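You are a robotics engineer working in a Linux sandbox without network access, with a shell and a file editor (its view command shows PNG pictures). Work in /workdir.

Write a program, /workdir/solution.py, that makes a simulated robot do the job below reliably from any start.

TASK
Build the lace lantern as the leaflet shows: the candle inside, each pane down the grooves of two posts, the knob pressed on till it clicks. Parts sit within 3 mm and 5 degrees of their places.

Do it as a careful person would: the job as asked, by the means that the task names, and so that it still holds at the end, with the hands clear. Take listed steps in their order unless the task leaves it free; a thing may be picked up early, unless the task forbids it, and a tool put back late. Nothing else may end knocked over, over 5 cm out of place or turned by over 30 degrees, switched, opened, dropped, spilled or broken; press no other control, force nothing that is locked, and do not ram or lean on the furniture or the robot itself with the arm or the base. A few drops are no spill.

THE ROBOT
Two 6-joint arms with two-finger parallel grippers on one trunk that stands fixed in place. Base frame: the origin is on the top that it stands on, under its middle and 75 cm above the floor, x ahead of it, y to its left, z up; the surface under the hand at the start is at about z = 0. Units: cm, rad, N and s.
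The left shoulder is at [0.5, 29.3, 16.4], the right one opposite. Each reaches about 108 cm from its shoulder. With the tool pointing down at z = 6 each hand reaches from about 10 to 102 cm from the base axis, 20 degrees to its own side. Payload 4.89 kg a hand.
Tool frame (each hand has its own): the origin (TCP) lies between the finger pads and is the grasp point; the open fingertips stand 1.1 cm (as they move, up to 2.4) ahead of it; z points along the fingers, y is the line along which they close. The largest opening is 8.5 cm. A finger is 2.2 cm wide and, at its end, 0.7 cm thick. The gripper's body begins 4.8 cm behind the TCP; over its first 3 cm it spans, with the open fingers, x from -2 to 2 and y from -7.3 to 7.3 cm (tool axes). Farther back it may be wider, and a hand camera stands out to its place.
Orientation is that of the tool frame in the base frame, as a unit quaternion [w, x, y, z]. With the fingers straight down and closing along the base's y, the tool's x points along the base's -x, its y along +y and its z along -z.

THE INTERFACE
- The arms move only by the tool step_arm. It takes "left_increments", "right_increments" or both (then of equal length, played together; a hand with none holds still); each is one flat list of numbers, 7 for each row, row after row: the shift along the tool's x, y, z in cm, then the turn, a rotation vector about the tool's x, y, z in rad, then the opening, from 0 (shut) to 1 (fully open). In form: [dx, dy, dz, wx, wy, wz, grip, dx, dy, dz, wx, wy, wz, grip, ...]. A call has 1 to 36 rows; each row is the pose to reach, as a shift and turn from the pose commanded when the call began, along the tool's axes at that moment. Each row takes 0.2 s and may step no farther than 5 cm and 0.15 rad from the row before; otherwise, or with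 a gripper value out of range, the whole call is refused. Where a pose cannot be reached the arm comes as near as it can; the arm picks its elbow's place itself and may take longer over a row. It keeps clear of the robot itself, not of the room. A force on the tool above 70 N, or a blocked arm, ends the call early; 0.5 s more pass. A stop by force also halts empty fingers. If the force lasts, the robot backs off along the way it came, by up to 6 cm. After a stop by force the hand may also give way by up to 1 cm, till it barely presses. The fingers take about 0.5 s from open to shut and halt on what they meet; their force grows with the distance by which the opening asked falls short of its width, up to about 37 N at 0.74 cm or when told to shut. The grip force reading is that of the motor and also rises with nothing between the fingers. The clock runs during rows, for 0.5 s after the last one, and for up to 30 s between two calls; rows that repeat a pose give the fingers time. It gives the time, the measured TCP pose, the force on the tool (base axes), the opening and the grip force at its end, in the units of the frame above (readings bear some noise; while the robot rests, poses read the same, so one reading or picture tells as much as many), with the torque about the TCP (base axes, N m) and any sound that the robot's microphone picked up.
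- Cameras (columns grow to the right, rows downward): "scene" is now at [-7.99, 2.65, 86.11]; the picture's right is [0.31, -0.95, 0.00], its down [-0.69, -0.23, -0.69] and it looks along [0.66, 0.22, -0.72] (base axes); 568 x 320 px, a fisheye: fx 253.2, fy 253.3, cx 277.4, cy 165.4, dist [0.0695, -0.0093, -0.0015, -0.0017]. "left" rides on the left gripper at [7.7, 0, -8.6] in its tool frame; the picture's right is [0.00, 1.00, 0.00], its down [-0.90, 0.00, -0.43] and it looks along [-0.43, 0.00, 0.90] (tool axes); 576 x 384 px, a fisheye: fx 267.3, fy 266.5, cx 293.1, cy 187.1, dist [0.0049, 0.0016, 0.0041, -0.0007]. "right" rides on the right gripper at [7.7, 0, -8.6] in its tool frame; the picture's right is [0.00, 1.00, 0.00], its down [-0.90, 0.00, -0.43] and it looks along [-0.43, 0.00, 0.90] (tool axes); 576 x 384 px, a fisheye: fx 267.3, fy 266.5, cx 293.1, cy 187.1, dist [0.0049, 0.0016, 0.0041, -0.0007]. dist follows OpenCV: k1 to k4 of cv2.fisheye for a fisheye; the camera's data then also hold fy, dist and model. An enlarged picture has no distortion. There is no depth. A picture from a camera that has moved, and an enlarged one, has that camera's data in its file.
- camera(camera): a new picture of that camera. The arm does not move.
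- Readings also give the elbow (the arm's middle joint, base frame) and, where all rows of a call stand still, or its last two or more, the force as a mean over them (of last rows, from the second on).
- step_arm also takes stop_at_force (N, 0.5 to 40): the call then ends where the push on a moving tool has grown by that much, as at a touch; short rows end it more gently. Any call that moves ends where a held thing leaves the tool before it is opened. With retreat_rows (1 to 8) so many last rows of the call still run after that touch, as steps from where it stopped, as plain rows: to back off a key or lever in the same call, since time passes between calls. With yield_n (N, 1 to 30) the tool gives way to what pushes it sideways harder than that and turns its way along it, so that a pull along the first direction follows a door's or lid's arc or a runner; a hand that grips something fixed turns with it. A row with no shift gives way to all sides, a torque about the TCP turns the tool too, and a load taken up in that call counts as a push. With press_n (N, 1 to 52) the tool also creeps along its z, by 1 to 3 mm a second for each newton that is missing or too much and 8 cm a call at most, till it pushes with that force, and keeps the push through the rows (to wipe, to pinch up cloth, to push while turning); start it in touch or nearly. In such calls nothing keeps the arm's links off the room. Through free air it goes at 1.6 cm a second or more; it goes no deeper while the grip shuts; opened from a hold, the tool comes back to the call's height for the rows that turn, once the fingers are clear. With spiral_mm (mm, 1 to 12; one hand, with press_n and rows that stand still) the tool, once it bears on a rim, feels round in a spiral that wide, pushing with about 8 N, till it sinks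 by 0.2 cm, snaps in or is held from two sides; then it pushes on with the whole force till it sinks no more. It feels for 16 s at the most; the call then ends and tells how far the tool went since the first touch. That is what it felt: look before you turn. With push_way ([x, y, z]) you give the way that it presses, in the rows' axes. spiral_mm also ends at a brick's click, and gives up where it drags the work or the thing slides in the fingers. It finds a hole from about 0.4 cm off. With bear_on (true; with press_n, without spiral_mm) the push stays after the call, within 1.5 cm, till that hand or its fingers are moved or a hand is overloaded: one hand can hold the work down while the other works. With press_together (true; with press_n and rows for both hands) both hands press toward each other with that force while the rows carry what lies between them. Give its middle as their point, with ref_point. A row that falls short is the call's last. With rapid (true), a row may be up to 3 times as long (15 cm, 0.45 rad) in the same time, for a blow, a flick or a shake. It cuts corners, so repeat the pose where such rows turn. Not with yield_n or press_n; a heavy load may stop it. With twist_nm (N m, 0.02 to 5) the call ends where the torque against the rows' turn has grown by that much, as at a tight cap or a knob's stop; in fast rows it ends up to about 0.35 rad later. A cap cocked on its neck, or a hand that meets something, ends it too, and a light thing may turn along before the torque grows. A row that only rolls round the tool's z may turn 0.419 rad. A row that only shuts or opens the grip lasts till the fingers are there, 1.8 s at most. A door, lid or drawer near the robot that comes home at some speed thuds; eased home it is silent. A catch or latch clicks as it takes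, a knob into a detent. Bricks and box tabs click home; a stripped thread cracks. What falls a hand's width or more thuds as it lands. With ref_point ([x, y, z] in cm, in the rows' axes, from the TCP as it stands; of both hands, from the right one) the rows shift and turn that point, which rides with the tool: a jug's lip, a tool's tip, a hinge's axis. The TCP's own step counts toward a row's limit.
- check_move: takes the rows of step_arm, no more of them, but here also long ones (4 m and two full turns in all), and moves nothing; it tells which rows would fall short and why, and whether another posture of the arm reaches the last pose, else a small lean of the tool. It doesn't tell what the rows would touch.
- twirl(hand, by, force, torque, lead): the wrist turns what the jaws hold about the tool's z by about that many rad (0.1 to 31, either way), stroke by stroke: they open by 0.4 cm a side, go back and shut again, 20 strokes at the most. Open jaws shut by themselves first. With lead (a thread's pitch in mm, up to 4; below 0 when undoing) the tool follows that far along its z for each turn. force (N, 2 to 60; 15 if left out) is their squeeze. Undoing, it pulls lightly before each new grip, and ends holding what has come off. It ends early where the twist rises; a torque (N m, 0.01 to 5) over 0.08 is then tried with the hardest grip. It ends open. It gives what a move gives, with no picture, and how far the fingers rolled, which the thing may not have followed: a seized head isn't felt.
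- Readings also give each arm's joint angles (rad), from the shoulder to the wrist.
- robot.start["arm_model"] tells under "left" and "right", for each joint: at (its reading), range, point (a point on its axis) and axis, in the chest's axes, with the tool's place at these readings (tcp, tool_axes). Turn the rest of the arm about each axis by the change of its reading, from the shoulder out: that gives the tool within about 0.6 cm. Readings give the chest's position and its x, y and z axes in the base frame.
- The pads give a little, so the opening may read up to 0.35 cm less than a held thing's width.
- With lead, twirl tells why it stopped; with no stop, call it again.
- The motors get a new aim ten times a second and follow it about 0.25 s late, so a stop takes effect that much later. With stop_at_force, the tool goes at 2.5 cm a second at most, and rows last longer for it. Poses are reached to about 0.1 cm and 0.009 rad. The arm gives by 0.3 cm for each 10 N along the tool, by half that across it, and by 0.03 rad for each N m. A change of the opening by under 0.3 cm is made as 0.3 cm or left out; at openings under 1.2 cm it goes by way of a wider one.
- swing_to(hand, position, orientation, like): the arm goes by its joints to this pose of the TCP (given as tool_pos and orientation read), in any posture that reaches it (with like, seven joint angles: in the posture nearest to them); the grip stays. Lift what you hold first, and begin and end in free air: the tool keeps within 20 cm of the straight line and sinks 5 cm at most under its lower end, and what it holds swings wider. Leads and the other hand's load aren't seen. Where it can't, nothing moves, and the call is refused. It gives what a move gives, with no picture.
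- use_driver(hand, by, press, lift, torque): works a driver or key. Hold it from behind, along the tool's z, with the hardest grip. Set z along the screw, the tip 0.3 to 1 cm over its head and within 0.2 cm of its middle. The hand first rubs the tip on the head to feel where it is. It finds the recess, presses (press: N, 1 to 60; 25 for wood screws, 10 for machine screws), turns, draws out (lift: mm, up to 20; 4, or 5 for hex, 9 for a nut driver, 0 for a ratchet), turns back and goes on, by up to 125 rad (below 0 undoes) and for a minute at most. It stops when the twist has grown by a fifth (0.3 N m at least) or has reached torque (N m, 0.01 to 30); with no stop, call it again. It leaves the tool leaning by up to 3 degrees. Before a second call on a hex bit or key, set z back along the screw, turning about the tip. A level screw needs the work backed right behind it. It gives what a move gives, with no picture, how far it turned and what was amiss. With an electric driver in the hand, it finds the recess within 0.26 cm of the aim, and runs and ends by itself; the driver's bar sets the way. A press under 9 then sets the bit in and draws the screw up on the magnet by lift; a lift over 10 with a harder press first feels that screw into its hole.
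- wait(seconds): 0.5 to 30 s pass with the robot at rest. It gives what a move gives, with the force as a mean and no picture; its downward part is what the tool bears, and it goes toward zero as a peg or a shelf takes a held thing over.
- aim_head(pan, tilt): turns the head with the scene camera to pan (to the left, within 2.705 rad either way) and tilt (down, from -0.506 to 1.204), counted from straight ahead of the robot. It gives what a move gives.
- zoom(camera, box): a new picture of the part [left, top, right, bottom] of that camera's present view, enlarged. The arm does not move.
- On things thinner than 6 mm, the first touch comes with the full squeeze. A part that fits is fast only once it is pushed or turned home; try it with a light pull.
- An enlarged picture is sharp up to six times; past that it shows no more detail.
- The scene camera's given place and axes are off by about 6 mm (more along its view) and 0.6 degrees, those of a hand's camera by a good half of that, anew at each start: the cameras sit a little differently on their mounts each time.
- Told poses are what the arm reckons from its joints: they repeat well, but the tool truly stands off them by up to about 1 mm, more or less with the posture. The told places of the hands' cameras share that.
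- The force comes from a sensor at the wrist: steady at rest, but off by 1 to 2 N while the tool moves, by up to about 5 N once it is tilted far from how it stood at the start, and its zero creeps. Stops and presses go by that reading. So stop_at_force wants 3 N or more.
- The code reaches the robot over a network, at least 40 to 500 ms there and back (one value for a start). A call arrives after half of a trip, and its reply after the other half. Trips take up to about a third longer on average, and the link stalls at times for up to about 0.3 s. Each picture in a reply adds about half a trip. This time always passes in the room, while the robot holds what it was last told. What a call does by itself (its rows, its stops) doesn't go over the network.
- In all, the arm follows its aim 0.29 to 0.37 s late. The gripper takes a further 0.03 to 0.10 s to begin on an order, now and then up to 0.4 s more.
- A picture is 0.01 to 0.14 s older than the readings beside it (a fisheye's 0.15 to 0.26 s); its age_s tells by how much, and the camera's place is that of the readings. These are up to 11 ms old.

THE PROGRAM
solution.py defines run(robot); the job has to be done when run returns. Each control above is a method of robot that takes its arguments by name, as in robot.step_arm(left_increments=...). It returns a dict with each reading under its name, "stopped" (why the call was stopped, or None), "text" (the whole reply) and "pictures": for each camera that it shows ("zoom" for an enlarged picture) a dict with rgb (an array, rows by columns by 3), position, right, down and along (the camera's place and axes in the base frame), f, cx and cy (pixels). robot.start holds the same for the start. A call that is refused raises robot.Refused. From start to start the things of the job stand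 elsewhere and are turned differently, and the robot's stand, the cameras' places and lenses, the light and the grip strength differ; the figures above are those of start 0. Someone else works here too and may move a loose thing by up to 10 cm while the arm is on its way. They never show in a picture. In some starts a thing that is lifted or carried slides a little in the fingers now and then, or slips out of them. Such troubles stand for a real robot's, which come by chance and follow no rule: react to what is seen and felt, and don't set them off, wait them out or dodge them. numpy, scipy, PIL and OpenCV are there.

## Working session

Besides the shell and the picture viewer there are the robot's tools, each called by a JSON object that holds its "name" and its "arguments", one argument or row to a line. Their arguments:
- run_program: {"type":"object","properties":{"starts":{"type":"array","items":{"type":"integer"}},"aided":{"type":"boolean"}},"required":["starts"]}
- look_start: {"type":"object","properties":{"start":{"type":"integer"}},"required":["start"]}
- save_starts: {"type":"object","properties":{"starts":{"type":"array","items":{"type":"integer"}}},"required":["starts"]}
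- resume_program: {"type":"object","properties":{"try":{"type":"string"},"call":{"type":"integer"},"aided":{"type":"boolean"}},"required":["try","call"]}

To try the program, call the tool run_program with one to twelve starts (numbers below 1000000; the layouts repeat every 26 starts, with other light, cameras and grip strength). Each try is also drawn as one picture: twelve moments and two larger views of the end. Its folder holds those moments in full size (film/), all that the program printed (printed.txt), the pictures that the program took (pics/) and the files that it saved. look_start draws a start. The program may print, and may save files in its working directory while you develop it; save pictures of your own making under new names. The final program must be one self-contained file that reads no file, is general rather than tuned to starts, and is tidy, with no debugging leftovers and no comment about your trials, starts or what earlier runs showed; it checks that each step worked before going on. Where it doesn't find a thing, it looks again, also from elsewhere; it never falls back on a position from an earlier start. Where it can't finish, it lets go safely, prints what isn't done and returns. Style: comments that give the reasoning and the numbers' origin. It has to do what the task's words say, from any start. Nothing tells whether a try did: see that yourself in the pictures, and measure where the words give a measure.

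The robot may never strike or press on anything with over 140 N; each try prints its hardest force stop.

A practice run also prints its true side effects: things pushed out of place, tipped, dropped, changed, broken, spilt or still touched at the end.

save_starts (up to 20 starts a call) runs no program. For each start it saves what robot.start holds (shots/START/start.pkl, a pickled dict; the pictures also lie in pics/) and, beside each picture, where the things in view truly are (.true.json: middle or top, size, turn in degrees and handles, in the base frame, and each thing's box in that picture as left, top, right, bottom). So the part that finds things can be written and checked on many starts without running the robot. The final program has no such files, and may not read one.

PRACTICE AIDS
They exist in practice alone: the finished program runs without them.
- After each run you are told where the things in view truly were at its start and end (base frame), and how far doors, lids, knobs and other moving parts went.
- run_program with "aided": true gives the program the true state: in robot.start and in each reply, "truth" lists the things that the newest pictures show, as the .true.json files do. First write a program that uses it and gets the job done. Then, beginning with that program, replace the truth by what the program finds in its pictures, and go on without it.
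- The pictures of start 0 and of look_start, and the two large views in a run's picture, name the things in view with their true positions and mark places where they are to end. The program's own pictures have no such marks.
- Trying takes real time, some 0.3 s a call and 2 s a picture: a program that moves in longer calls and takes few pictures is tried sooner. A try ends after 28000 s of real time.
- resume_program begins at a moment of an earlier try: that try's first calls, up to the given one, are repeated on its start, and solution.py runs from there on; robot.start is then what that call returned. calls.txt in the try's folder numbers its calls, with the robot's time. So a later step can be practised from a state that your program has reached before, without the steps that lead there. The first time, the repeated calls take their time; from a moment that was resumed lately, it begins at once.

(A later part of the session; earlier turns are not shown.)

{"name": "run_program", "arguments": {
  "starts": [166,167,168,169,170,171,172,173,174,175,176,177]
}}

```text
start 166: the program ran to its end; ended at 535 s after 335 calls; force stops 0; side effects: none; picture: runs/040_start166/film.png
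truly, at the start (base frame, cm): lantern base middle [30.5, -4.2, 1.1], turned -79.0 degrees; candle cup middle [19.0, 28.9, 0.9], turned -175.0 degrees; flameless candle middle [41.5, 34.0, 3.2], turned 111.0 degrees; corner post middle [12.2, 13.3, 8.0], turned -46.0 degrees; lace pane middle [17.1, -24.5, 6.6], turned -60.0 degrees; corner post middle [16.5, 17.5, 8.0], turned 44.0 degrees; lace pane middle [21.0, -22.3, 6.6], turned -60.0 degrees; corner post middle [16.4, 9.0, 8.0], turned -46.0 degrees; lace pane middle [24.9, -20.0, 6.6], turned -60.0 degrees; corner post middle [20.7, 13.2, 8.0], turned -136.0 degrees; lace pane middle [28.8, -17.7, 6.6], turned -60.0 degrees; top frame middle [38.2, 16.6, 0.6], turned -79.0 degrees; lantern roof middle [37.3, -42.4, 3.5], turned 120.0 degrees; roof knob middle [43.5, -22.1, 1.6], turned 140.0 degrees; leaflet middle [59.0, 4.8, 13.3], turned -84.0 degrees; pane rack middle [22.8, -21.3, 1.5], turned -60.0 degrees
truly, at the end (base frame, cm): lantern base middle [30.5, -4.2, 1.1], turned -79.0 degrees; candle cup middle [30.6, -4.3, 2.5], turned 165.0 degrees; flameless candle middle [30.6, -4.3, 5.6], turned 93.0 degrees; corner post middle [26.4, -10.3, 8.0], turned 11.0 degrees; corner post middle [24.4, -0.1, 8.0], turned -79.0 degrees; lace pane middle [25.4, -5.2, 8.2], turned -79.0 degrees; corner post middle [34.6, 1.9, 8.0], turned -169.0 degrees; lace pane middle [35.6, -3.3, 8.2], turned -79.0 degrees; top frame middle [30.6, -4.3, 14.8], turned -79.0 degrees; lantern roof middle [30.5, -4.3, 18.1], turned -169.0 degrees; roof knob middle [30.5, -4.3, 22.2], turned -179.0 degrees; pane rack middle [22.8, -21.3, 1.5], turned -60.0 degrees; leaflet middle [59.0, 4.8, 13.3], turned -84.0 degrees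; post board middle [16.5, 13.2, 1.1], turned -46.0 degrees
The lantern is built, and the knob has clicked.
END real 569 cpu 53 pics 91

start 167: the program ran to its end; ended at 497 s after 325 calls; force stops 0; side effects: none; picture: runs/040_start167/film.png
truly, at the start (base frame, cm): lantern base middle [27.0, -7.8, 1.1], turned -79.0 degrees; candle cup middle [17.9, 34.8, 0.9], turned -159.0 degrees; flameless candle middle [43.3, 29.6, 3.2], turned -10.0 degrees; corner post middle [14.8, 16.6, 8.0], turned -90.0 degrees; lace pane middle [14.8, -24.7, 6.6], turned -102.0 degrees; corner post middle [20.8, 16.6, 8.0], turned 0.0 degrees; lace pane middle [19.2, -25.7, 6.6], turned -102.0 degrees; corner post middle [14.8, 10.6, 8.0], turned -90.0 degrees; lace pane middle [23.6, -26.7, 6.6], turned -102.0 degrees; corner post middle [20.8, 10.6, 8.0], turned 180.0 degrees; lace pane middle [28.0, -27.7, 6.6], turned -102.0 degrees; top frame middle [34.6, 13.1, 0.6], turned -79.0 degrees; lantern roof middle [38.7, -34.5, 3.5], turned -138.0 degrees; roof knob middle [25.6, -38.7, 1.6], turned 76.0 degrees; leaflet middle [57.1, -1.6, 13.3], turned -77.0 degrees; pane rack middle [21.2, -26.1, 1.5], turned -102.0 degrees
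truly, at the end (base frame, cm): lantern base middle [27.0, -7.8, 1.1], turned -79.0 degrees; candle cup middle [27.0, -7.8, 2.5], turned -178.0 degrees; flameless candle middle [27.0, -7.7, 5.6], turned -29.0 degrees; corner post middle [33.1, -11.9, 8.0], turned 101.0 degrees; lace pane middle [28.0, -12.8, 8.2], turned -169.0 degrees; corner post middle [22.9, -13.9, 8.0], turned 11.0 degrees; lace pane middle [26.0, -2.7, 8.2], turned -169.0 degrees; corner post middle [20.9, -3.6, 8.0], turned -79.0 degrees; lace pane middle [21.9, -8.7, 8.2], turned -79.0 degrees; corner post middle [31.1, -1.7, 8.0], turned -169.0 degrees; lace pane middle [32.1, -6.8, 8.2], turned -79.0 degrees; top frame middle [27.0, -7.7, 14.8], turned -79.0 degrees; lantern roof middle [26.9, -7.7, 18.1], turned -79.0 degrees; roof knob middle [26.9, -7.7, 22.2], turned 87.0 degrees; leaflet middle [57.1, -1.6, 13.3], turned -77.0 degrees; pane rack middle [20.8, -26.0, 1.5], turned -102.0 degrees
The lantern is built, and the knob has clicked.
END real 552 cpu 52 pics 91

start 168: the program ran to its end; ended at 585 s after 344 calls; force stops 0; side effects: none; picture: runs/040_start168/film.png
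truly, at the start (base frame, cm): lantern base middle [13.7, -10.7, 1.1], turned 41.0 degrees; candle cup middle [29.9, 30.0, 0.9], turned -146.0 degrees; flameless candle middle [7.1, 24.0, 3.2], turned -151.0 degrees; corner post middle [17.3, 10.4, 8.0], turned -68.0 degrees; lace pane middle [30.7, -28.7, 6.6], turned -42.0 degrees; corner post middle [22.9, 12.7, 8.0], turned 22.0 degrees; lace pane middle [33.7, -25.4, 6.6], turned -42.0 degrees; corner post middle [19.6, 4.9, 8.0], turned -68.0 degrees; lace pane middle [36.7, -22.0, 6.6], turned -42.0 degrees; corner post middle [25.1, 7.1, 8.0], turned -158.0 degrees; lace pane middle [39.7, -18.7, 6.6], turned -42.0 degrees; top frame middle [38.5, 2.0, 0.6], turned -77.0 degrees; lantern roof middle [41.4, -43.9, 3.5], turned -80.0 degrees; roof knob middle [49.6, -32.4, 1.6], turned -95.0 degrees; leaflet middle [60.3, -4.8, 13.3], turned -78.0 degrees; pane rack middle [35.2, -23.7, 1.5], turned -42.0 degrees
truly, at the end (base frame, cm): lantern base middle [13.7, -10.7, 1.1], turned 41.0 degrees; candle cup middle [13.6, -10.7, 2.5], turned 135.0 degrees; flameless candle middle [13.6, -10.8, 5.6], turned -170.0 degrees; corner post middle [6.3, -10.3, 8.0], turned -49.0 degrees; lace pane middle [9.7, -14.2, 8.2], turned -49.0 degrees; corner post middle [13.2, -18.1, 8.0], turned 41.0 degrees; lace pane middle [10.2, -6.9, 8.2], turned -139.0 degrees; corner post middle [14.1, -3.4, 8.0], turned -139.0 degrees; lace pane middle [17.5, -7.3, 8.2], turned -49.0 degrees; corner post middle [21.0, -11.2, 8.0], turned 132.0 degrees; top frame middle [13.7, -10.8, 14.8], turned -49.0 degrees; lantern roof middle [13.7, -10.9, 18.1], turned -138.0 degrees; roof knob middle [13.7, -10.9, 22.2], turned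 -113.0 degrees; post board middle [21.2, 8.8, 1.1], turned -68.0 degrees
Trying again: the roof left the fingers.
The lantern is built, and the knob has clicked.
END real 583 cpu 53 pics 98

start 169: the program ran to its end; ended at 485 s after 330 calls; force stops 0; side effects: none; picture: runs/040_start169/film.png
truly, at the start (base frame, cm): lantern base middle [30.5, 2.8, 1.1], turned -79.0 degrees; candle cup middle [18.3, 32.6, 0.9], turned -80.0 degrees; flameless candle middle [49.4, 42.6, 3.2], turned 179.0 degrees; corner post middle [13.6, 18.9, 8.0], turned -98.0 degrees; lace pane middle [29.8, -24.8, 6.6], turned -48.0 degrees; corner post middle [19.5, 18.1, 8.0], turned -8.0 degrees; lace pane middle [33.1, -21.8, 6.6], turned -48.0 degrees; corner post middle [12.7, 13.0, 8.0], turned -98.0 degrees; lace pane middle [36.5, -18.8, 6.6], turned -48.0 degrees; corner post middle [18.7, 12.1, 8.0], turned 172.0 degrees; lace pane middle [39.8, -15.8, 6.6], turned -48.0 degrees; top frame middle [38.2, 23.7, 0.6], turned -79.0 degrees; lantern roof middle [23.2, -38.5, 3.5], turned -178.0 degrees; roof knob middle [35.4, -32.1, 1.6], turned -103.0 degrees; leaflet middle [58.1, 5.2, 13.3], turned -81.0 degrees; pane rack middle [34.8, -20.3, 1.5], turned -48.0 degrees
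truly, at the end (base frame, cm): lantern base middle [30.5, 2.8, 1.1], turned -79.0 degrees; candle cup middle [30.5, 2.8, 2.5], turned -104.0 degrees; flameless candle middle [30.5, 2.9, 5.6], turned 129.0 degrees; corner post middle [36.6, -1.3, 8.0], turned 101.0 degrees; lace pane middle [35.7, 3.8, 8.2], turned -79.0 degrees; corner post middle [26.4, -3.3, 8.0], turned 11.0 degrees; lace pane middle [31.5, -2.2, 8.2], turned 11.0 degrees; corner post middle [24.4, 6.9, 8.0], turned -80.0 degrees; lace pane middle [29.5, 7.8, 8.2], turned 11.0 degrees; corner post middle [34.7, 8.9, 8.0], turned -169.0 degrees; lace pane middle [25.3, 1.8, 8.2], turned -79.0 degrees; top frame middle [30.6, 2.8, 14.8], turned -79.0 degrees; lantern roof middle [30.6, 2.7, 18.1], turned -169.0 degrees; roof knob middle [30.6, 2.7, 22.2], turned -93.0 degrees; leaflet middle [58.1, 5.2, 13.3], turned -81.0 degrees; post board middle [16.2, 15.5, 1.1], turned -98.0 degrees
The lantern is built, and the knob has clicked.
END real 525 cpu 51 pics 92

start 170: the program ran to its end; ended at 599 s after 354 calls; force stops 0; side effects: none; picture: runs/040_start170/film.png
truly, at the start (base frame, cm): lantern base middle [30.5, -11.3, 1.1], turned -79.0 degrees; candle cup middle [34.1, 30.9, 0.9], turned 179.0 degrees; flameless candle middle [9.2, 15.6, 3.2], turned 80.0 degrees; corner post middle [14.8, 8.4, 8.0], turned -83.0 degrees; lace pane middle [32.9, -26.6, 6.6], turned -95.0 degrees; corner post middle [20.8, 9.2, 8.0], turned 7.0 degrees; lace pane middle [37.4, -26.9, 6.6], turned -95.0 degrees; corner post middle [15.6, 2.5, 8.0], turned -83.0 degrees; lace pane middle [41.9, -27.3, 6.6], turned -95.0 degrees; corner post middle [21.5, 3.3, 8.0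], turned -173.0 degrees; lace pane middle [46.4, -27.6, 6.6], turned -95.0 degrees; top frame middle [38.2, 9.6, 0.6], turned -79.0 degrees; lantern roof middle [44.6, -47.1, 3.5], turned -134.0 degrees; roof knob middle [25.5, -35.4, 1.6], turned -151.0 degrees; leaflet middle [59.7, -1.7, 13.3], turned -73.0 degrees; pane rack middle [39.7, -27.1, 1.5], turned -95.0 degrees
truly, at the end (base frame, cm): lantern base middle [30.5, -11.3, 1.1], turned -79.0 degrees; corner post middle [24.4, -7.2, 8.0], turned -79.0 degrees; lace pane middle [31.5, -16.4, 8.2], turned 11.0 degrees; corner post middle [26.4, -17.4, 8.0], turned 11.0 degrees; lace pane middle [29.5, -6.2, 8.2], turned 11.0 degrees; corner post middle [34.6, -5.2, 8.0], turned -169.0 degrees; lace pane middle [25.4, -12.3, 8.2], turned -79.0 degrees; top frame middle [30.5, -11.3, 14.8], turned -79.0 degrees; lantern roof middle [30.5, -11.3, 18.1], turned -79.0 degrees; roof knob middle [30.5, -11.3, 22.2], turned -109.0 degrees; leaflet middle [59.7, -1.7, 13.3], turned -73.0 degrees; pane rack middle [39.7, -27.1, 1.5], turned -95.0 degrees; post board middle [18.2, 5.9, 1.1], turned -83.0 degrees
Trying again: the frame left the fingers.
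The lantern is built, and the knob has clicked.
END real 619 cpu 56 pics 103

start 171: the program ran to its end; ended at 507 s after 320 calls; force stops 0; side effects: none; picture: runs/040_start171/film.png
truly, at the start (base frame, cm): lantern base middle [16.1, -13.9, 1.1], turned -41.0 degrees; candle cup middle [14.5, 2.7, 0.9], turned -80.0 degrees; flameless candle middle [38.3, 38.5, 3.2], turned -74.0 degrees; corner post middle [17.5, 16.6, 8.0], turned -63.0 degrees; lace pane middle [30.6, -26.6, 6.6], turned -84.0 degrees; corner post middle [22.9, 19.4, 8.0], turned 27.0 degrees; lace pane middle [35.0, -26.2, 6.6], turned -84.0 degrees; corner post middle [20.3, 11.3, 8.0], turned -63.0 degrees; lace pane middle [39.5, -25.7, 6.6], turned -84.0 degrees; corner post middle [25.6, 14.0, 8.0], turned -153.0 degrees; lace pane middle [44.0, -25.3, 6.6], turned -84.0 degrees; top frame middle [38.2, 16.6, 0.6], turned -79.0 degrees; lantern roof middle [59.9, -40.3, 3.5], turned -47.0 degrees; roof knob middle [16.6, -38.3, 1.6], turned 9.0 degrees; leaflet middle [60.2, -0.8, 13.3], turned -81.0 degrees; pane rack middle [37.3, -26.0, 1.5], turned -84.0 degrees
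truly, at the end (base frame, cm): lantern base middle [16.1, -13.9, 1.1], turned -41.0 degrees; candle cup middle [16.1, -13.9, 2.5], turned -92.0 degrees; flameless candle middle [16.1, -13.8, 5.6], turned -144.0 degrees; corner post middle [8.8, -14.5, 8.0], turned -41.0 degrees; lace pane middle [20.2, -17.4, 8.2], turned -131.0 degrees; corner post middle [16.7, -21.3, 8.0], turned 48.0 degrees; lace pane middle [19.6, -10.0, 8.2], turned -41.0 degrees; corner post middle [15.6, -6.6, 8.0], turned -131.0 degrees; lace pane middle [12.8, -18.0, 8.2], turned -41.0 degrees; corner post middle [23.5, -13.4, 8.0], turned 139.0 degrees; lace pane middle [12.2, -10.6, 8.2], turned -131.0 degrees; top frame middle [16.2, -14.0, 14.8], turned -131.0 degrees; lantern roof middle [16.3, -14.0, 18.1], turned -131.0 degrees; roof knob middle [16.3, -14.0, 22.2], turned 28.0 degrees; pane rack middle [37.4, -25.9, 1.5], turned -84.0 degrees
The lantern is built, and the knob has clicked.
END real 554 cpu 52 pics 92

start 172: the program ran to its end; ended at 504 s after 330 calls; force stops 0; side effects: none; picture: runs/040_start172/film.png
truly, at the start (base frame, cm): lantern base middle [30.5, -4.2, 1.1], turned -79.0 degrees; candle cup middle [23.6, 37.4, 0.9], turned 127.0 degrees; flameless candle middle [9.3, 6.1, 3.2], turned -159.0 degrees; corner post middle [18.6, 18.6, 8.0], turned -88.0 degrees; lace pane middle [28.9, -27.2, 6.6], turned -44.0 degrees; corner post middle [24.6, 18.8, 8.0], turned 2.0 degrees; lace pane middle [32.0, -24.0, 6.6], turned -44.0 degrees; corner post middle [18.9, 12.6, 8.0], turned -88.0 degrees; lace pane middle [35.2, -20.8, 6.6], turned -44.0 degrees; corner post middle [24.9, 12.8, 8.0], turned -178.0 degrees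; lace pane middle [38.3, -17.5, 6.6], turned -44.0 degrees; top frame middle [38.2, 16.6, 0.6], turned -79.0 degrees; lantern roof middle [46.3, -33.5, 3.5], turned -128.0 degrees; roof knob middle [15.6, -11.8, 1.6], turned 140.0 degrees; leaflet middle [57.8, 6.1, 13.3], turned -88.0 degrees; pane rack middle [33.6, -22.4, 1.5], turned -44.0 degrees
truly, at the end (base frame, cm): lantern base middle [30.5, -4.2, 1.1], turned -79.0 degrees; flameless candle middle [30.6, -4.2, 5.6], turned -178.0 degrees; corner post middle [36.6, -8.3, 8.0], turned 101.0 degrees; lace pane middle [25.5, -5.2, 8.2], turned -78.0 degrees; corner post middle [26.4, -10.3, 8.0], turned 11.0 degrees; lace pane middle [35.7, -3.2, 8.2], turned -79.0 degrees; corner post middle [24.4, -0.1, 8.0], turned -79.0 degrees; lace pane middle [31.6, -9.3, 8.2], turned 11.0 degrees; corner post middle [34.6, 1.9, 8.0], turned -169.0 degrees; lace pane middle [29.6, 0.9, 8.2], turned 11.0 degrees; top frame middle [30.6, -4.1, 14.8], turned -79.0 degrees; lantern roof middle [30.6, -4.1, 18.1], turned -79.0 degrees; roof knob middle [30.6, -4.1, 22.2], turned 121.0 degrees; pane rack middle [33.7, -22.3, 1.5], turned -44.0 degrees; leaflet middle [57.8, 6.1, 13.3], turned -88.0 degrees; post board middle [21.8, 15.7, 1.1], turned -88.0 degrees
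The lantern is built, and the knob has clicked.
END real 530 cpu 55 pics 92

start 173: the program ran to its end; ended at 549 s after 320 calls; force stops 0; side effects: none; picture: runs/040_start173/film.png
truly, at the start (base frame, cm): lantern base middle [30.5, -11.3, 1.1], turned -79.0 degrees; candle cup middle [32.9, 32.1, 0.9], turned 149.0 degrees; flameless candle middle [26.4, 18.5, 3.2], turned 35.0 degrees; corner post middle [17.1, 11.5, 8.0], turned -106.0 degrees; lace pane middle [34.8, -32.0, 6.6], turned -75.0 degrees; corner post middle [22.9, 9.8, 8.0], turned -16.0 degrees; lace pane middle [39.2, -30.8, 6.6], turned -75.0 degrees; corner post middle [15.4, 5.7, 8.0], turned -106.0 degrees; lace pane middle [43.5, -29.7, 6.6], turned -75.0 degrees; corner post middle [21.2, 4.1, 8.0], turned 164.0 degrees; lace pane middle [47.9, -28.5, 6.6], turned -75.0 degrees; top frame middle [38.2, 9.6, 0.6], turned -79.0 degrees; lantern roof middle [44.9, -52.1, 3.5], turned 132.0 degrees; roof knob middle [23.3, -39.2, 1.6], turned 22.0 degrees; leaflet middle [59.6, -1.1, 13.3], turned -73.0 degrees; pane rack middle [41.3, -30.2, 1.5], turned -75.0 degrees
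truly, at the end (base frame, cm): lantern base middle [30.5, -11.3, 1.1], turned -79.0 degrees; candle cup middle [30.5, -11.3, 2.5], turned 130.0 degrees; flameless candle middle [30.5, -11.3, 5.6], turned 17.0 degrees; corner post middle [26.4, -17.4, 8.0], turned 11.0 degrees; lace pane middle [31.5, -16.4, 8.2], turned 11.0 degrees; corner post middle [24.4, -7.2, 8.0], turned -79.0 degrees; lace pane middle [35.6, -10.3, 8.2], turned -79.0 degrees; corner post middle [34.6, -5.2, 8.0], turned -169.0 degrees; lace pane middle [29.5, -6.2, 8.2], turned 11.0 degrees; corner post middle [36.6, -15.4, 8.0], turned 101.0 degrees; lace pane middle [25.5, -12.3, 8.2], turned -79.0 degrees; top frame middle [30.5, -11.3, 14.8], turned -79.0 degrees; lantern roof middle [30.5, -11.3, 18.1], turned -169.0 degrees; roof knob middle [30.5, -11.3, 22.2], turned 63.0 degrees; leaflet middle [59.6, -1.1, 13.3], turned -73.0 degrees; post board middle [19.1, 7.8, 1.1], turned -106.0 degrees
The lantern is built, and the knob has clicked.
END real 568 cpu 52 pics 90

start 174: the program ran to its end; ended at 537 s after 336 calls; force stops 0; side effects: none; picture: runs/040_start174/film.png
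truly, at the start (base frame, cm): lantern base middle [17.8, -10.5, 1.1], turned 25.0 degrees; candle cup middle [16.5, 27.7, 0.9], turned 19.0 degrees; flameless candle middle [2.8, 15.7, 3.2], turned -152.0 degrees; corner post middle [18.9, 16.5, 8.0], turned -66.0 degrees; lace pane middle [31.7, -22.3, 6.6], turned -62.0 degrees; corner post middle [24.4, 18.9, 8.0], turned 24.0 degrees; lace pane middle [35.6, -20.2, 6.6], turned -62.0 degrees; corner post middle [21.3, 11.0, 8.0], turned -66.0 degrees; lace pane middle [39.6, -18.1, 6.6], turned -62.0 degrees; corner post middle [26.8, 13.4, 8.0], turned -156.0 degrees; lace pane middle [43.6, -15.9, 6.6], turned -62.0 degrees; top frame middle [38.2, 16.6, 0.6], turned -79.0 degrees; lantern roof middle [53.8, -33.1, 3.5], turned 126.0 degrees; roof knob middle [21.9, -37.6, 1.6], turned 128.0 degrees; leaflet middle [61.0, 2.2, 13.3], turned -77.0 degrees; post board middle [22.9, 15.0, 1.1], turned -66.0 degrees
truly, at the end (base frame, cm): lantern base middle [17.8, -10.5, 1.1], turned 25.0 degrees; candle cup middle [17.7, -10.4, 2.5], turned 74.0 degrees; lace pane middle [13.1, -12.7, 8.2], turned -65.0 degrees; corner post middle [10.9, -8.0, 8.0], turned -65.0 degrees; lace pane middle [22.5, -8.3, 8.2], turned -65.0 degrees; corner post middle [15.3, -17.4, 8.0], turned 25.0 degrees; lace pane middle [20.1, -15.2, 8.2], turned -155.0 degrees; corner post middle [20.3, -3.6, 8.0], turned -155.0 degrees; lace pane middle [15.7, -5.7, 8.2], turned -155.0 degrees; top frame middle [17.9, -10.5, 14.8], turned -65.0 degrees; lantern roof middle [17.9, -10.5, 18.1], turned -155.0 degrees; roof knob middle [17.9, -10.5, 22.2], turned -177.0 degrees; post board middle [23.0, 15.1, 1.1], turned -66.0 degrees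; pane rack middle [37.7, -19.1, 1.5], turned -62.0 degrees
The lantern is built, and the knob has clicked.
END real 567 cpu 53 pics 94

start 175: the program ran to its end; ended at 676 s after 386 calls; force stops 0; side effects: none; picture: runs/040_start175/film.png
truly, at the start (base frame, cm): lantern base middle [23.0, -4.8, 1.1], turned -50.0 degrees; candle cup middle [-0.3, 25.4, 0.9], turned 115.0 degrees; flameless candle middle [12.2, 29.6, 3.2], turned 118.0 degrees; corner post middle [10.7, 9.9, 8.0], turned -48.0 degrees; lace pane middle [20.3, -31.0, 6.6], turned -49.0 degrees; corner post middle [15.1, 13.9, 8.0], turned 42.0 degrees; lace pane middle [23.7, -28.0, 6.6], turned -49.0 degrees; corner post middle [14.7, 5.4, 8.0], turned -48.0 degrees; lace pane middle [27.1, -25.1, 6.6], turned -49.0 degrees; corner post middle [19.2, 9.4, 8.0], turned -138.0 degrees; lace pane middle [30.5, -22.1, 6.6], turned -49.0 degrees; top frame middle [28.9, 24.8, 0.6], turned 122.0 degrees; lantern roof middle [43.7, -31.4, 3.5], turned 24.0 degrees; roof knob middle [7.3, -4.9, 1.6], turned 47.0 degrees; leaflet middle [54.2, 1.8, 13.3], turned -79.0 degrees; pane rack middle [25.4, -26.5, 1.5], turned -49.0 degrees
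truly, at the end (base frame, cm): lantern base middle [23.0, -4.8, 1.1], turned -50.0 degrees; corner post middle [30.3, -5.5, 8.0], turned 130.0 degrees; lace pane middle [19.7, -0.9, 8.2], turned 40.0 degrees; corner post middle [22.4, -12.2, 8.0], turned 40.0 degrees; lace pane middle [26.3, -8.9, 8.2], turned 40.0 degrees; corner post middle [15.7, -4.2, 8.0], turned -49.0 degrees; lace pane middle [19.0, -8.1, 8.2], turned -50.0 degrees; corner post middle [23.7, 2.5, 8.0], turned -140.0 degrees; top frame middle [22.9, -4.8, 14.8], turned 40.0 degrees; lantern roof middle [23.0, -4.8, 18.1], turned 40.0 degrees; roof knob middle [23.0, -4.8, 22.2], turned 58.0 degrees; pane rack middle [25.3, -26.7, 1.5], turned -49.0 degrees; post board middle [15.1, 9.8, 1.1], turned -48.0 degrees; leaflet middle [54.2, 1.8, 13.3], turned -79.0 degrees
Trying again: the cup isn't where it was.
Trying again: the pane left the fingers.
Trying again: the roof left the fingers.
The lantern is built, and the knob has clicked.
END real 639 cpu 62 pics 106

start 176: the program ran to its end; ended at 465 s after 319 calls; force stops 0; side effects: none; picture: runs/040_start176/film.png
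truly, at the start (base frame, cm): lantern base middle [30.5, -4.2, 1.1], turned -79.0 degrees; candle cup middle [21.5, 24.9, 0.9], turned -28.0 degrees; flameless candle middle [8.1, 22.3, 3.2], turned 60.0 degrees; corner post middle [11.5, 7.5, 8.0], turned -65.0 degrees; lace pane middle [27.0, -22.8, 6.6], turned -68.0 degrees; corner post middle [16.9, 10.1, 8.0], turned 25.0 degrees; lace pane middle [31.2, -21.1, 6.6], turned -68.0 degrees; corner post middle [14.0, 2.1, 8.0], turned -65.0 degrees; lace pane middle [35.4, -19.4, 6.6], turned -68.0 degrees; corner post middle [19.5, 4.7, 8.0], turned -155.0 degrees; lace pane middle [39.5, -17.7, 6.6], turned -68.0 degrees; top frame middle [38.2, 16.6, 0.6], turned -79.0 degrees; lantern roof middle [41.7, -41.9, 3.5], turned 85.0 degrees; roof knob middle [47.8, -27.3, 1.6], turned 137.0 degrees; leaflet middle [59.9, 0.0, 13.3], turned -80.0 degrees; pane rack middle [33.3, -20.3, 1.5], turned -68.0 degrees
truly, at the end (base frame, cm): lantern base middle [30.5, -4.2, 1.1], turned -79.0 degrees; candle cup middle [30.6, -4.2, 2.5], turned -47.0 degrees; corner post middle [26.4, -10.3, 8.0], turned 11.0 degrees; lace pane middle [29.5, 0.8, 8.2], turned 11.0 degrees; corner post middle [24.4, -0.1, 8.0], turned -79.0 degrees; lace pane middle [25.4, -5.2, 8.2], turned -79.0 degrees; corner post middle [34.6, 1.9, 8.0], turned -169.0 degrees; lace pane middle [35.6, -3.2, 8.2], turned -79.0 degrees; top frame middle [30.6, -4.3, 14.8], turned -79.0 degrees; lantern roof middle [30.6, -4.3, 18.1], turned -169.0 degrees; roof knob middle [30.6, -4.3, 22.2], turned 178.0 degrees; pane rack middle [33.3, -20.3, 1.5], turned -68.0 degrees; post board middle [15.5, 6.1, 1.1], turned -65.0 degrees; leaflet middle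 [59.9, 0.0, 13.3], turned -80.0 degrees
The lantern is built, and the knob has clicked.
END real 497 cpu 50 pics 91

start 177: the program ran to its end; ended at 490 s after 323 calls; force stops 0; side effects: none; picture: runs/040_start177/film.png
truly, at the start (base frame, cm): lantern base middle [14.6, -6.6, 1.1], turned -42.0 degrees; candle cup middle [23.6, 32.2, 0.9], turned -124.0 degrees; flameless candle middle [8.3, 8.1, 3.2], turned 36.0 degrees; corner post middle [17.1, 18.8, 8.0], turned -93.0 degrees; lace pane middle [25.9, -24.2, 6.6], turned -58.0 degrees; corner post middle [23.0, 18.5, 8.0], turned -3.0 degrees; lace pane middle [29.7, -21.8, 6.6], turned -58.0 degrees; corner post middle [16.7, 12.9, 8.0], turned -93.0 degrees; lace pane middle [33.5, -19.4, 6.6], turned -58.0 degrees; corner post middle [22.7, 12.5, 8.0], turned 177.0 degrees; lace pane middle [37.3, -17.0, 6.6], turned -58.0 degrees; top frame middle [37.4, 9.5, 0.6], turned -62.0 degrees; lantern roof middle [48.4, -25.2, 3.5], turned -51.0 degrees; roof knob middle [30.9, -4.3, 1.6], turned 104.0 degrees; leaflet middle [61.3, 1.8, 13.3], turned -79.0 degrees; pane rack middle [31.6, -20.6, 1.5], turned -58.0 degrees
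truly, at the end (base frame, cm): lantern base middle [14.6, -6.6, 1.1], turned -42.0 degrees; candle cup middle [14.6, -6.6, 2.5], turned -107.0 degrees; flameless candle middle [14.6, -6.6, 5.6], turned 24.0 degrees; corner post middle [7.2, -6.9, 8.0], turned -42.0 degrees; lace pane middle [10.7, -3.0, 8.2], turned 48.0 degrees; corner post middle [14.9, -13.9, 8.0], turned 48.0 degrees; lace pane middle [18.4, -10.0, 8.2], turned -132.0 degrees; corner post middle [14.2, 0.8, 8.0], turned -132.0 degrees; lace pane middle [18.0, -2.7, 8.2], turned -42.0 degrees; corner post middle [21.9, -6.2, 8.0], turned 138.0 degrees; lace pane middle [11.1, -10.4, 8.2], turned -42.0 degrees; top frame middle [14.6, -6.5, 14.8], turned -42.0 degrees; lantern roof middle [14.6, -6.6, 18.1], turned -42.0 degrees; roof knob middle [14.6, -6.6, 22.2], turned 123.0 degrees; pane rack middle [31.6, -20.6, 1.5], turned -58.0 degrees; post board middle [19.9, 15.8, 1.1], turned -94.0 degrees
The lantern is built, and the knob has clicked.
END real 539 cpu 50 pics 95
```

```bash
cd /workdir/dev && cat build.sh && ./build.sh final && python3 unused.py; awk 'length>120' ../solution.py; wc -l ../solution.py; grep -n "print(\|open(\|imwrite\|save(\|truth\|pickle" ../solution.py
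```

```text
#!/bin/bash
cd /workdir/dev
cat p0_head.py p1_geom.py p2_view.py p3_parts.py p4_reach.py p5_find.py p6_arm.py p7_room.py p8_plan.py p8_job.py > /workdir/solution.py
if [ "$1" != final ]; then cat p9_debug.py >> /workdir/solution.py; else sed -i '/^ *print(f"   /d' /workdir/solution.py; fi
python3 -c "import ast;ast.parse(open('/workdir/solution.py').read())"; wc -l /workdir/solution.py
2530 /workdir/solution.py
global _ 635
2530 ../solution.py
2461:                print(f"Trying again: {reason}.")
2522:            print(f"Stopped: {reason}.")
2526:        print(f"Not built in: {', '.join(undone)}." if undone else "The lantern is built, and the knob has clicked.")
```

```bash
cd /workdir && sed -n 1,420p solution.py
```

```text
"""Builds the lace lantern in the leaflet's order: cup, candle, four posts, four panes, frame, roof, knob.

Finding    Each kind of thing has a colour and a model of its edges. Colour in a wide picture gives a hunch,
           which counts once the edges fit an enlarged picture. What doesn't show is sought from new places.
Planning   Arm, grasp, seat and way are chosen on a model of the arms and of all that has been found.
Handling   A part is measured just before it is taken, since it may have been moved; and again in the fingers,
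           since it may have slid. It is felt down into its seat, and looked at after letting go. The knob is
           pressed until it is heard to click.
Recovery   A check that fails raises Trouble. Whatever has gone astray is then sought, and the step is planned
           anew. If that doesn't help, the robot puts down what it holds and says what is left to do.

Units are cm, rad, N and s. Poses are in the robot's base frame unless said otherwise. A "fit" runs from 0 to 1
and is about the share of a model's edges that a picture shows. As some edges always lack contrast, a right pose
reaches 0.5 to 0.8, while wood grain and the edges of other things give up to about 0.4.
"""
import contextlib
import copy
import itertools

import cv2
import numpy as np
from numpy.linalg import inv as inverse
from scipy.spatial.transform import Rotation

# --------------------------------------------------------------------------
# Poses: 4 x 4 matrices
# --------------------------------------------------------------------------

UP = np.array([0.0, 0.0, 1.0])
QUARTER = np.pi / 2


def pose(position=(0, 0, 0), turn=(0, 0, 0)):
    """The pose at a position, turned by a rotation vector."""
    T = np.eye(4)
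    angle = np.linalg.norm(turn)
    if angle > 0:
        T[:3, :3] = cv2.Rodrigues(np.asarray(turn, float))[0]
    T[:3, 3] = position
    return T


def level(x, y, z, yaw=0.0):
    return pose((x, y, z), (0, 0, yaw))


def raised(z):
    return pose((0, 0, z))


def turns(count, T=np.eye(4)):
    """A pose, turned about z in so many equal steps."""
    return [level(0, 0, 0, 2 * np.pi * index / count) @ T for index in range(count)]


def carry(T, points):
    """Points given in the frame T, in the frame that T itself is given in."""
    return np.asarray(points, float) @ T[:3, :3].T + T[:3, 3]


def shifted(T, shift):
    result = T.copy()
    result[:3, 3] += shift
    return result


def turn_of(T):
    return Rotation.from_matrix(T[:3, :3]).as_rotvec()


def yaw_of(T):
    return np.arctan2(T[1, 0], T[0, 0])


def tilt_of(T):
    return np.arccos(np.clip(T[2, 2], -1, 1))


def wrap(angle, period=2 * np.pi):
    return (angle + period / 2) % period - period / 2


def unit(vectors):
    vectors = np.asarray(vectors, float)
    return vectors / np.maximum(np.linalg.norm(vectors, axis=-1, keepdims=True), 1e-12)


def between(T0, T1, count):
    """Poses on the straight way from one pose to another, both included."""
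    turn, shift = turn_of(inverse(T0) @ T1), T1[:3, 3] - T0[:3, 3]
    return np.array([shifted(T0 @ pose(turn=share * turn), share * shift) for share in np.linspace(0, 1, count)])


def fingers_down(lean):
    """The tool with its fingers down, closing along y, and its camera toward -x.

    A positive lean turns the fingers, about their closing line, toward the camera's side."""
    return pose(turn=(0, np.pi + lean, 0))


# --------------------------------------------------------------------------
# Pictures
# --------------------------------------------------------------------------

class View:
    """A picture with its camera. `told` is the camera's pose as the robot gives it, and `mount` corrects that.

    Screens are bodies that hide what lies behind them; the view's own are the robot's parts."""

    def __init__(self, picture, mount=np.eye(4)):
        self.rgb = np.asarray(picture["rgb"])
        self.told = np.eye(4)
        axes = np.column_stack([picture["right"], picture["down"], picture["along"]])
        left, _, right = np.linalg.svd(axes)
        self.told[:3, :3], self.told[:3, 3] = left @ right, picture["position"]
        self.focal = np.array([picture["f"], picture.get("fy", picture["f"])], float)
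        self.centre = np.array([picture["cx"], picture["cy"]], float)
        self.fisheye = np.asarray(picture["dist"]) if picture.get("model") == "fisheye" else None
        self.size = np.array(self.rgb.shape[1::-1])
        self.smooth = cv2.GaussianBlur(self.rgb.astype(np.float32), (0, 0), 0.8)
        self.screens, self.table = [], None
        self.remount(mount)

    def remount(self, mount):
        self.camera = self.told @ mount
        self.eye = self.camera[:3, 3]

    def project(self, points):
        local = (np.asarray(points, float) - self.eye) @ self.camera[:3, :3]
        if self.fisheye is None:
            scale = 1 / np.maximum(local[..., 2], 1e-3)
        else:
            radius = np.maximum(np.hypot(local[..., 0], local[..., 1]), 1e-9)
            angle = np.minimum(np.arctan2(radius, local[..., 2]), 1.45)
            scale = self.bent(angle) / radius
        return local[..., :2] * scale[..., None] * self.focal + self.centre

    def bent(self, angle):
        """OpenCV's fisheye model: from the angle off the axis to the radius in the picture, in focal lengths."""
        k, square = self.fisheye, angle * angle
        return angle * (1 + square * (k[0] + square * (k[1] + square * (k[2] + square * k[3]))))

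    def rays(self, pixels):
        flat = (np.asarray(pixels, float) - self.centre) / self.focal
        if self.fisheye is not None:
            radius = np.maximum(np.linalg.norm(flat, axis=-1), 1e-9)
            angles = np.linspace(0, 1.45, 300)
            flat = flat * (np.tan(np.interp(radius, self.bent(angles), angles)) / radius)[..., None]
        return unit(np.concatenate([flat, np.ones_like(flat[..., :1])], -1) @ self.camera[:3, :3].T)

    def on_plane(self, pixels, height):
        rays = self.rays(pixels)
        return self.eye + rays * ((height - self.eye[2]) / np.minimum(rays[..., 2], -1e-3))[..., None]

    def holds(self, pixels, border=2):
        return np.all((pixels >= border) & (pixels <= self.size - 1 - border), axis=-1)

    def pixels_per_cm(self, point):
        return self.focal[0] / np.linalg.norm(point - self.eye)

    def shows(self, points, screens=(), grow=0.03):
        """Which points lie in the picture with neither the robot nor one of `screens` before them."""
        shown = self.holds(self.project(points), 3)
        if self.fisheye is not None:
            shown &= unit(points - self.eye) @ self.camera[:3, 2] > 0.55      # the lens's circle ends at 1 rad
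        for screen in [*self.screens, *screens]:
            shown[shown] = ~screen.hides(points[shown], self.eye, grow)
        return shown

    def overlooks(self, points, screens):
        """Which points show, and from more than 37 degrees above; a flatter view gives distances poorly."""
        return self.shows(points, screens) & (unit(self.eye - points)[:, 2] > 0.6)

    def tints(self):
        """Log ratios of red and of blue to green, and the log of green. They are counted from the
        table top's ratios, which cancels the camera's cast."""
        red, green, blue = np.moveaxis(np.log(self.smooth + 4), 2, 0)
        return red - green - self.table[0], blue - green - self.table[1], green

    def colour(self, name):
        """Where the picture has a colour class. The bounds lie between the tints of the kit's paints and of the
        table; in dark pixels, the ratios are mostly noise."""
        warm, cold, green = self.tints()
        return {"wood": (np.abs(warm) < 0.1) & (np.abs(cold) < 0.12) & (green > np.log(35)),
                "pale": (warm < -0.11) & (warm > -0.38) & (cold > -0.05) & (green > np.log(95)),
                "mint": (warm < -0.37) & (green > np.log(50)) & (cold < 0.32),
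                "gold": (cold < -0.22) & (warm < 0.25) & (green > np.log(35)),
                "red": (warm + cold > 0.12) & (warm > -0.08) & (green > np.log(30))}[name]


def sample(image, pixels):
    """Bilinear samples of an image at an array of pixels of any shape."""
    flat = np.asarray(pixels, np.float32).reshape(-1, 2)
    # cv2.remap takes no map with a side over 32767, so the list is folded into rows.
    padded = np.zeros((-(-max(len(flat), 1) // 1024) * 1024, 2), np.float32)
    padded[:len(flat)] = flat
    values = cv2.remap(image, padded.reshape(-1, 1024, 2), None, cv2.INTER_LINEAR,
                       borderMode=cv2.BORDER_REPLICATE)
    return values.reshape((-1,) + image.shape[2:])[:len(flat)].reshape(pixels.shape[:-1] + image.shape[2:])


# --------------------------------------------------------------------------
# Shapes: the edges a part shows and the solids that hide things behind them
# --------------------------------------------------------------------------

class Solid:
    """A convex solid, normals . x <= offsets."""

    def __init__(self, normals, offsets):
        self.normals, self.offsets = np.asarray(normals, float), np.asarray(offsets, float)

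    @staticmethod
    def box(low, high):
        return Solid(np.vstack([np.eye(3), -np.eye(3)]), np.r_[high, -np.asarray(low, float)])

    @staticmethod
    def taper(sides, radius0, z0, radius1, z1):
        """A frustum about z; the radii reach to the middles of its sides."""
        angles = 2 * np.pi * np.arange(sides) / sides
        slope = (radius1 - radius0) / (z1 - z0)
        normals = np.c_[np.cos(angles), np.sin(angles), np.full(sides, -slope)] / np.hypot(1, slope)
        offsets = np.full(sides, (radius0 - slope * z0) / np.hypot(1, slope))
        return Solid(np.vstack([normals, UP, -UP]), np.r_[offsets, z1, -z0])

    def moved(self, T):
        normals = self.normals @ T[:3, :3].T
        return Solid(normals, self.offsets + normals @ T[:3, 3])

    def hides(self, points, eye, grow=0.0):
        """Whether the lines from the points to the eye pass through the solid."""
        room = self.offsets + grow - points @ self.normals.T
        rate = (eye - points) @ self.normals.T
        when = room / np.where(np.abs(rate) < 1e-9, 1e-9, rate)
        enter = np.where(rate < 0, when, 0).max(-1)
        leave = np.where(rate >= 0, when, 1).min(-1)
        return np.maximum(enter, 0) < np.minimum(leave, 1)


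class Balls:
    """Spheres that hide things, for the robot's own links."""

    def __init__(self, middles, radii):
        self.middles, self.radii = middles, radii

    def hides(self, points, eye, grow=0.0):
        sight, middles = points - eye, self.middles - eye
        length = np.linalg.norm(sight, axis=1, keepdims=True)
        along = np.clip(sight / length @ middles.T, 0, None)
        nearest = np.minimum(along, length)
        gap = np.sum(middles ** 2, 1) - along ** 2 + (along - nearest) ** 2
        return np.any(gap < (self.radii + grow) ** 2, axis=1)


class Shape:
    """Points on a thing's edges with the edges' directions there, its round walls, and the solids that it fills."""

    def __init__(self):
        self.points, self.tangents = np.zeros((0, 3)), np.zeros((0, 3))
        self.barrels, self.solids = [], []

    def line(self, start, end, step):
        """An edge, sampled away from its ends, where other edges disturb the picture."""
        start, end = np.asarray(start, float), np.asarray(end, float)
        count = max(2, int(round(np.linalg.norm(end - start) / step)))
        share = (np.arange(count) + 1) / (count + 1)
        self.add(start + share[:, None] * (end - start), np.tile(unit(end - start), (count, 1)))

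    def loop(self, corners, step):
        for start, end in zip(corners, np.roll(corners, -1, axis=0)):
            self.line(start, end, step)

    def ring(self, radius, z, count, x=0.0, y=0.0):
        angles = 2 * np.pi * np.arange(count) / count
        cos, sin = np.cos(angles), np.sin(angles)
        self.add(np.c_[x + radius * cos, y + radius * sin, np.full(count, z)], np.c_[-sin, cos, 0 * cos])

    def barrel(self, radius0, z0, radius1, z1, count):
        """A round wall about z: its outline depends on where it is seen from."""
        self.barrels.append((radius0, z0, radius1, z1, count))
        # The corners of 20 sides stand out by 1.2 percent; shrunk by more, the solid doesn't hide its own rims.
        self.solids.append(Solid.taper(20, radius0 * 0.985, z0, radius1 * 0.985, z1))

    def add(self, points, tangents):
        self.points = np.vstack([self.points, points])
        self.tangents = np.vstack([self.tangents, tangents])

    def edges(self, eye):
        """Edge points and directions that the shape itself leaves in view of an eye in its frame."""
        points, tangents = [self.points], [self.tangents]
        for radius0, z0, radius1, z1, count in self.barrels:
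            at_eye = radius0 + (radius1 - radius0) * (eye[2] - z0) / (z1 - z0)
            distance = np.hypot(eye[0], eye[1])
            if abs(at_eye) < distance:
                share = (np.arange(count) + 1) / (count + 1)
                for side in (-1, 1):
                    angle = np.arctan2(eye[1], eye[0]) + side * np.arccos(at_eye / distance)
                    way = np.array([np.cos(angle), np.sin(angle), 0])
                    start, end = radius0 * way + z0 * UP, radius1 * way + z1 * UP
                    points.append(start + share[:, None] * (end - start))
                    tangents.append(np.tile(unit(end - start), (count, 1)))
        points, tangents = np.vstack(points), np.vstack(tangents)
        hidden = np.zeros(len(points), bool)
        for solid in self.solids:
            hidden |= solid.hides(points, eye, -0.01)
        return points[~hidden], tangents[~hidden]


def square(half, z, x=0.0, y=0.0):
    return np.array([[x + half, y + half, z], [x - half, y + half, z],
                     [x - half, y - half, z], [x + half, y - half, z]])


# --------------------------------------------------------------------------
# Fitting a shape's edges to pictures
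# --------------------------------------------------------------------------

FAINTEST_EDGE = 2.0     # grey levels per px; grain and wood pattern mostly stay below this
CLEAR_EDGE = 6.0        # an edge this steep gets half of the full weight


def outline(view, shape, T, screens):
    """A shape's edge points in view, their pixels, the edges' directions there, and the share in view."""
    points, tangents = shape.edges(carry(inverse(T), view.eye))
    world = carry(T, points)
    pixels = view.project(world)
    along = view.project(carry(T, points + 0.01 * tangents)) - pixels
    shown = view.shows(world, screens)
    # Edges seen nearly end on have no direction in the picture.
    keep = shown & (np.linalg.norm(along, axis=1) > 0.001 * view.pixels_per_cm(T[:3, 3]))
    return points[keep], pixels[keep], unit(along[keep]), shown.mean()


class Match:
    """For each edge point of a shape in view, the picture's edges across it within `reach` px."""

    def __init__(self, view, shape, T, reach, screens=()):
        self.view = view
        self.points, self.pixels, along, self.share = outline(view, shape, T, screens)
        self.normals = np.c_[-along[:, 1], along[:, 0]]
        steps = np.arange(-np.ceil(reach) - 2, np.ceil(reach) + 2.1, 1.0)
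        across = self.pixels[:, None] + steps[:, None] * self.normals[:, None]
        profile = sum(sample(view.smooth, across + slide * along[:, None]) for slide in (-1.5, 0, 1.5)) / 3
        slope = np.linalg.norm(profile[:, 2:] - profile[:, :-2], axis=2) / 2
        before, middle, after = slope[:, :-2], slope[:, 1:-1], slope[:, 2:]
        peak = (middle >= before) & (middle > after) & (middle > FAINTEST_EDGE)
        # A parabola through three slopes places each peak between the pixels.
        self.offsets = steps[2:-2] + 0.5 * (before - after) / np.minimum(before - 2 * middle + after, -1e-6) * peak
        self.strength = np.where(peak, middle / (middle + CLEAR_EDGE), 0)

    def shift(self, T):
        """How far, across the edges, the points have moved in the picture at another pose."""
        return np.sum((self.view.project(carry(T, self.points)) - self.pixels) * self.normals, axis=1)

    def misfit(self, T, spread):
        """Distance to each point's likeliest edge, and the weight that this pairing deserves."""
        gaps = self.shift(T)[:, None] - self.offsets
        likely = self.strength / (1 + (gaps / spread) ** 2) ** 2
        best = np.arange(len(gaps)), likely.argmax(axis=1)
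        return gaps[best], likely[best]


def settle(matches, place, start, slack, spread, rounds=6):
    """The numbers x that lay the matched edges on the picture's, by Gauss-Newton with a prior of width `slack`.

    place(x) gives the shape's pose for every match. Edges more than `spread` px off count little."""
    x, slack = np.array(start, float), np.asarray(slack, float)
    free = np.flatnonzero(slack > 0)
    for _ in range(rounds):
        poses = place(x)
        pairs = [m.misfit(T, spread) for m, T in zip(matches, poses)]
        gaps, weights = (np.concatenate(column) for column in zip(*pairs))
        here = np.concatenate([m.shift(T) for m, T in zip(matches, poses)])
        columns = []
        for index in free:
            nudged = x.copy()
            nudged[index] += 1e-4
            columns.append((np.concatenate([m.shift(T) for m, T in zip(matches, place(nudged))]) - here) / 1e-4)
        J = np.column_stack(columns)
        weights = weights / spread ** 2
        information = J.T @ (J * weights[:, None]) + np.diag(slack[free] ** -2.0)
        x[free] -= np.linalg.solve(information, J.T @ (weights * gaps) + x[free] / slack[free] ** 2)
    place(x)
    return x


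# --------------------------------------------------------------------------
# The kit. Sizes are in cm, measured in enlarged pictures of the parts. Each
# part's frame has its origin in the middle of its underside, with z up.
# --------------------------------------------------------------------------

PITCH = 5.2             # sockets, panes and frame holes lie this far from the lantern's axis
BASE_TOP = 2.2
POST_TOP = 14.2         # over the table, with the post in its socket


def circle(radius, z, count=12):
    angles = 2 * np.pi * (np.arange(count) + 0.5) / count
    return np.c_[radius * np.cos(angles), radius * np.sin(angles), np.full(count, z)]


def base_shape():
    shape = Shape()
    shape.loop(square(7.5, BASE_TOP), 0.5)
    for x, y, _ in square(PITCH, 0):
        shape.loop(square(0.615, BASE_TOP - 0.11, x, y), 0.4)       # throat, under the chamfer
    shape.solids.append(Solid.box([-7.5, -7.5, 0], [7.5, 7.5, BASE_TOP - 0.12]))
    return shape


def cup_shape():
    shape = Shape()
    shape.ring(2.4, 1.7, 48)
    shape.ring(2.1, 1.7, 16)
    shape.ring(2.4, 0.0, 24)
    shape.barrel(2.4, 0.0, 2.4, 1.7, 3)
    return shape


def candle_shape():
    shape = Shape()
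```

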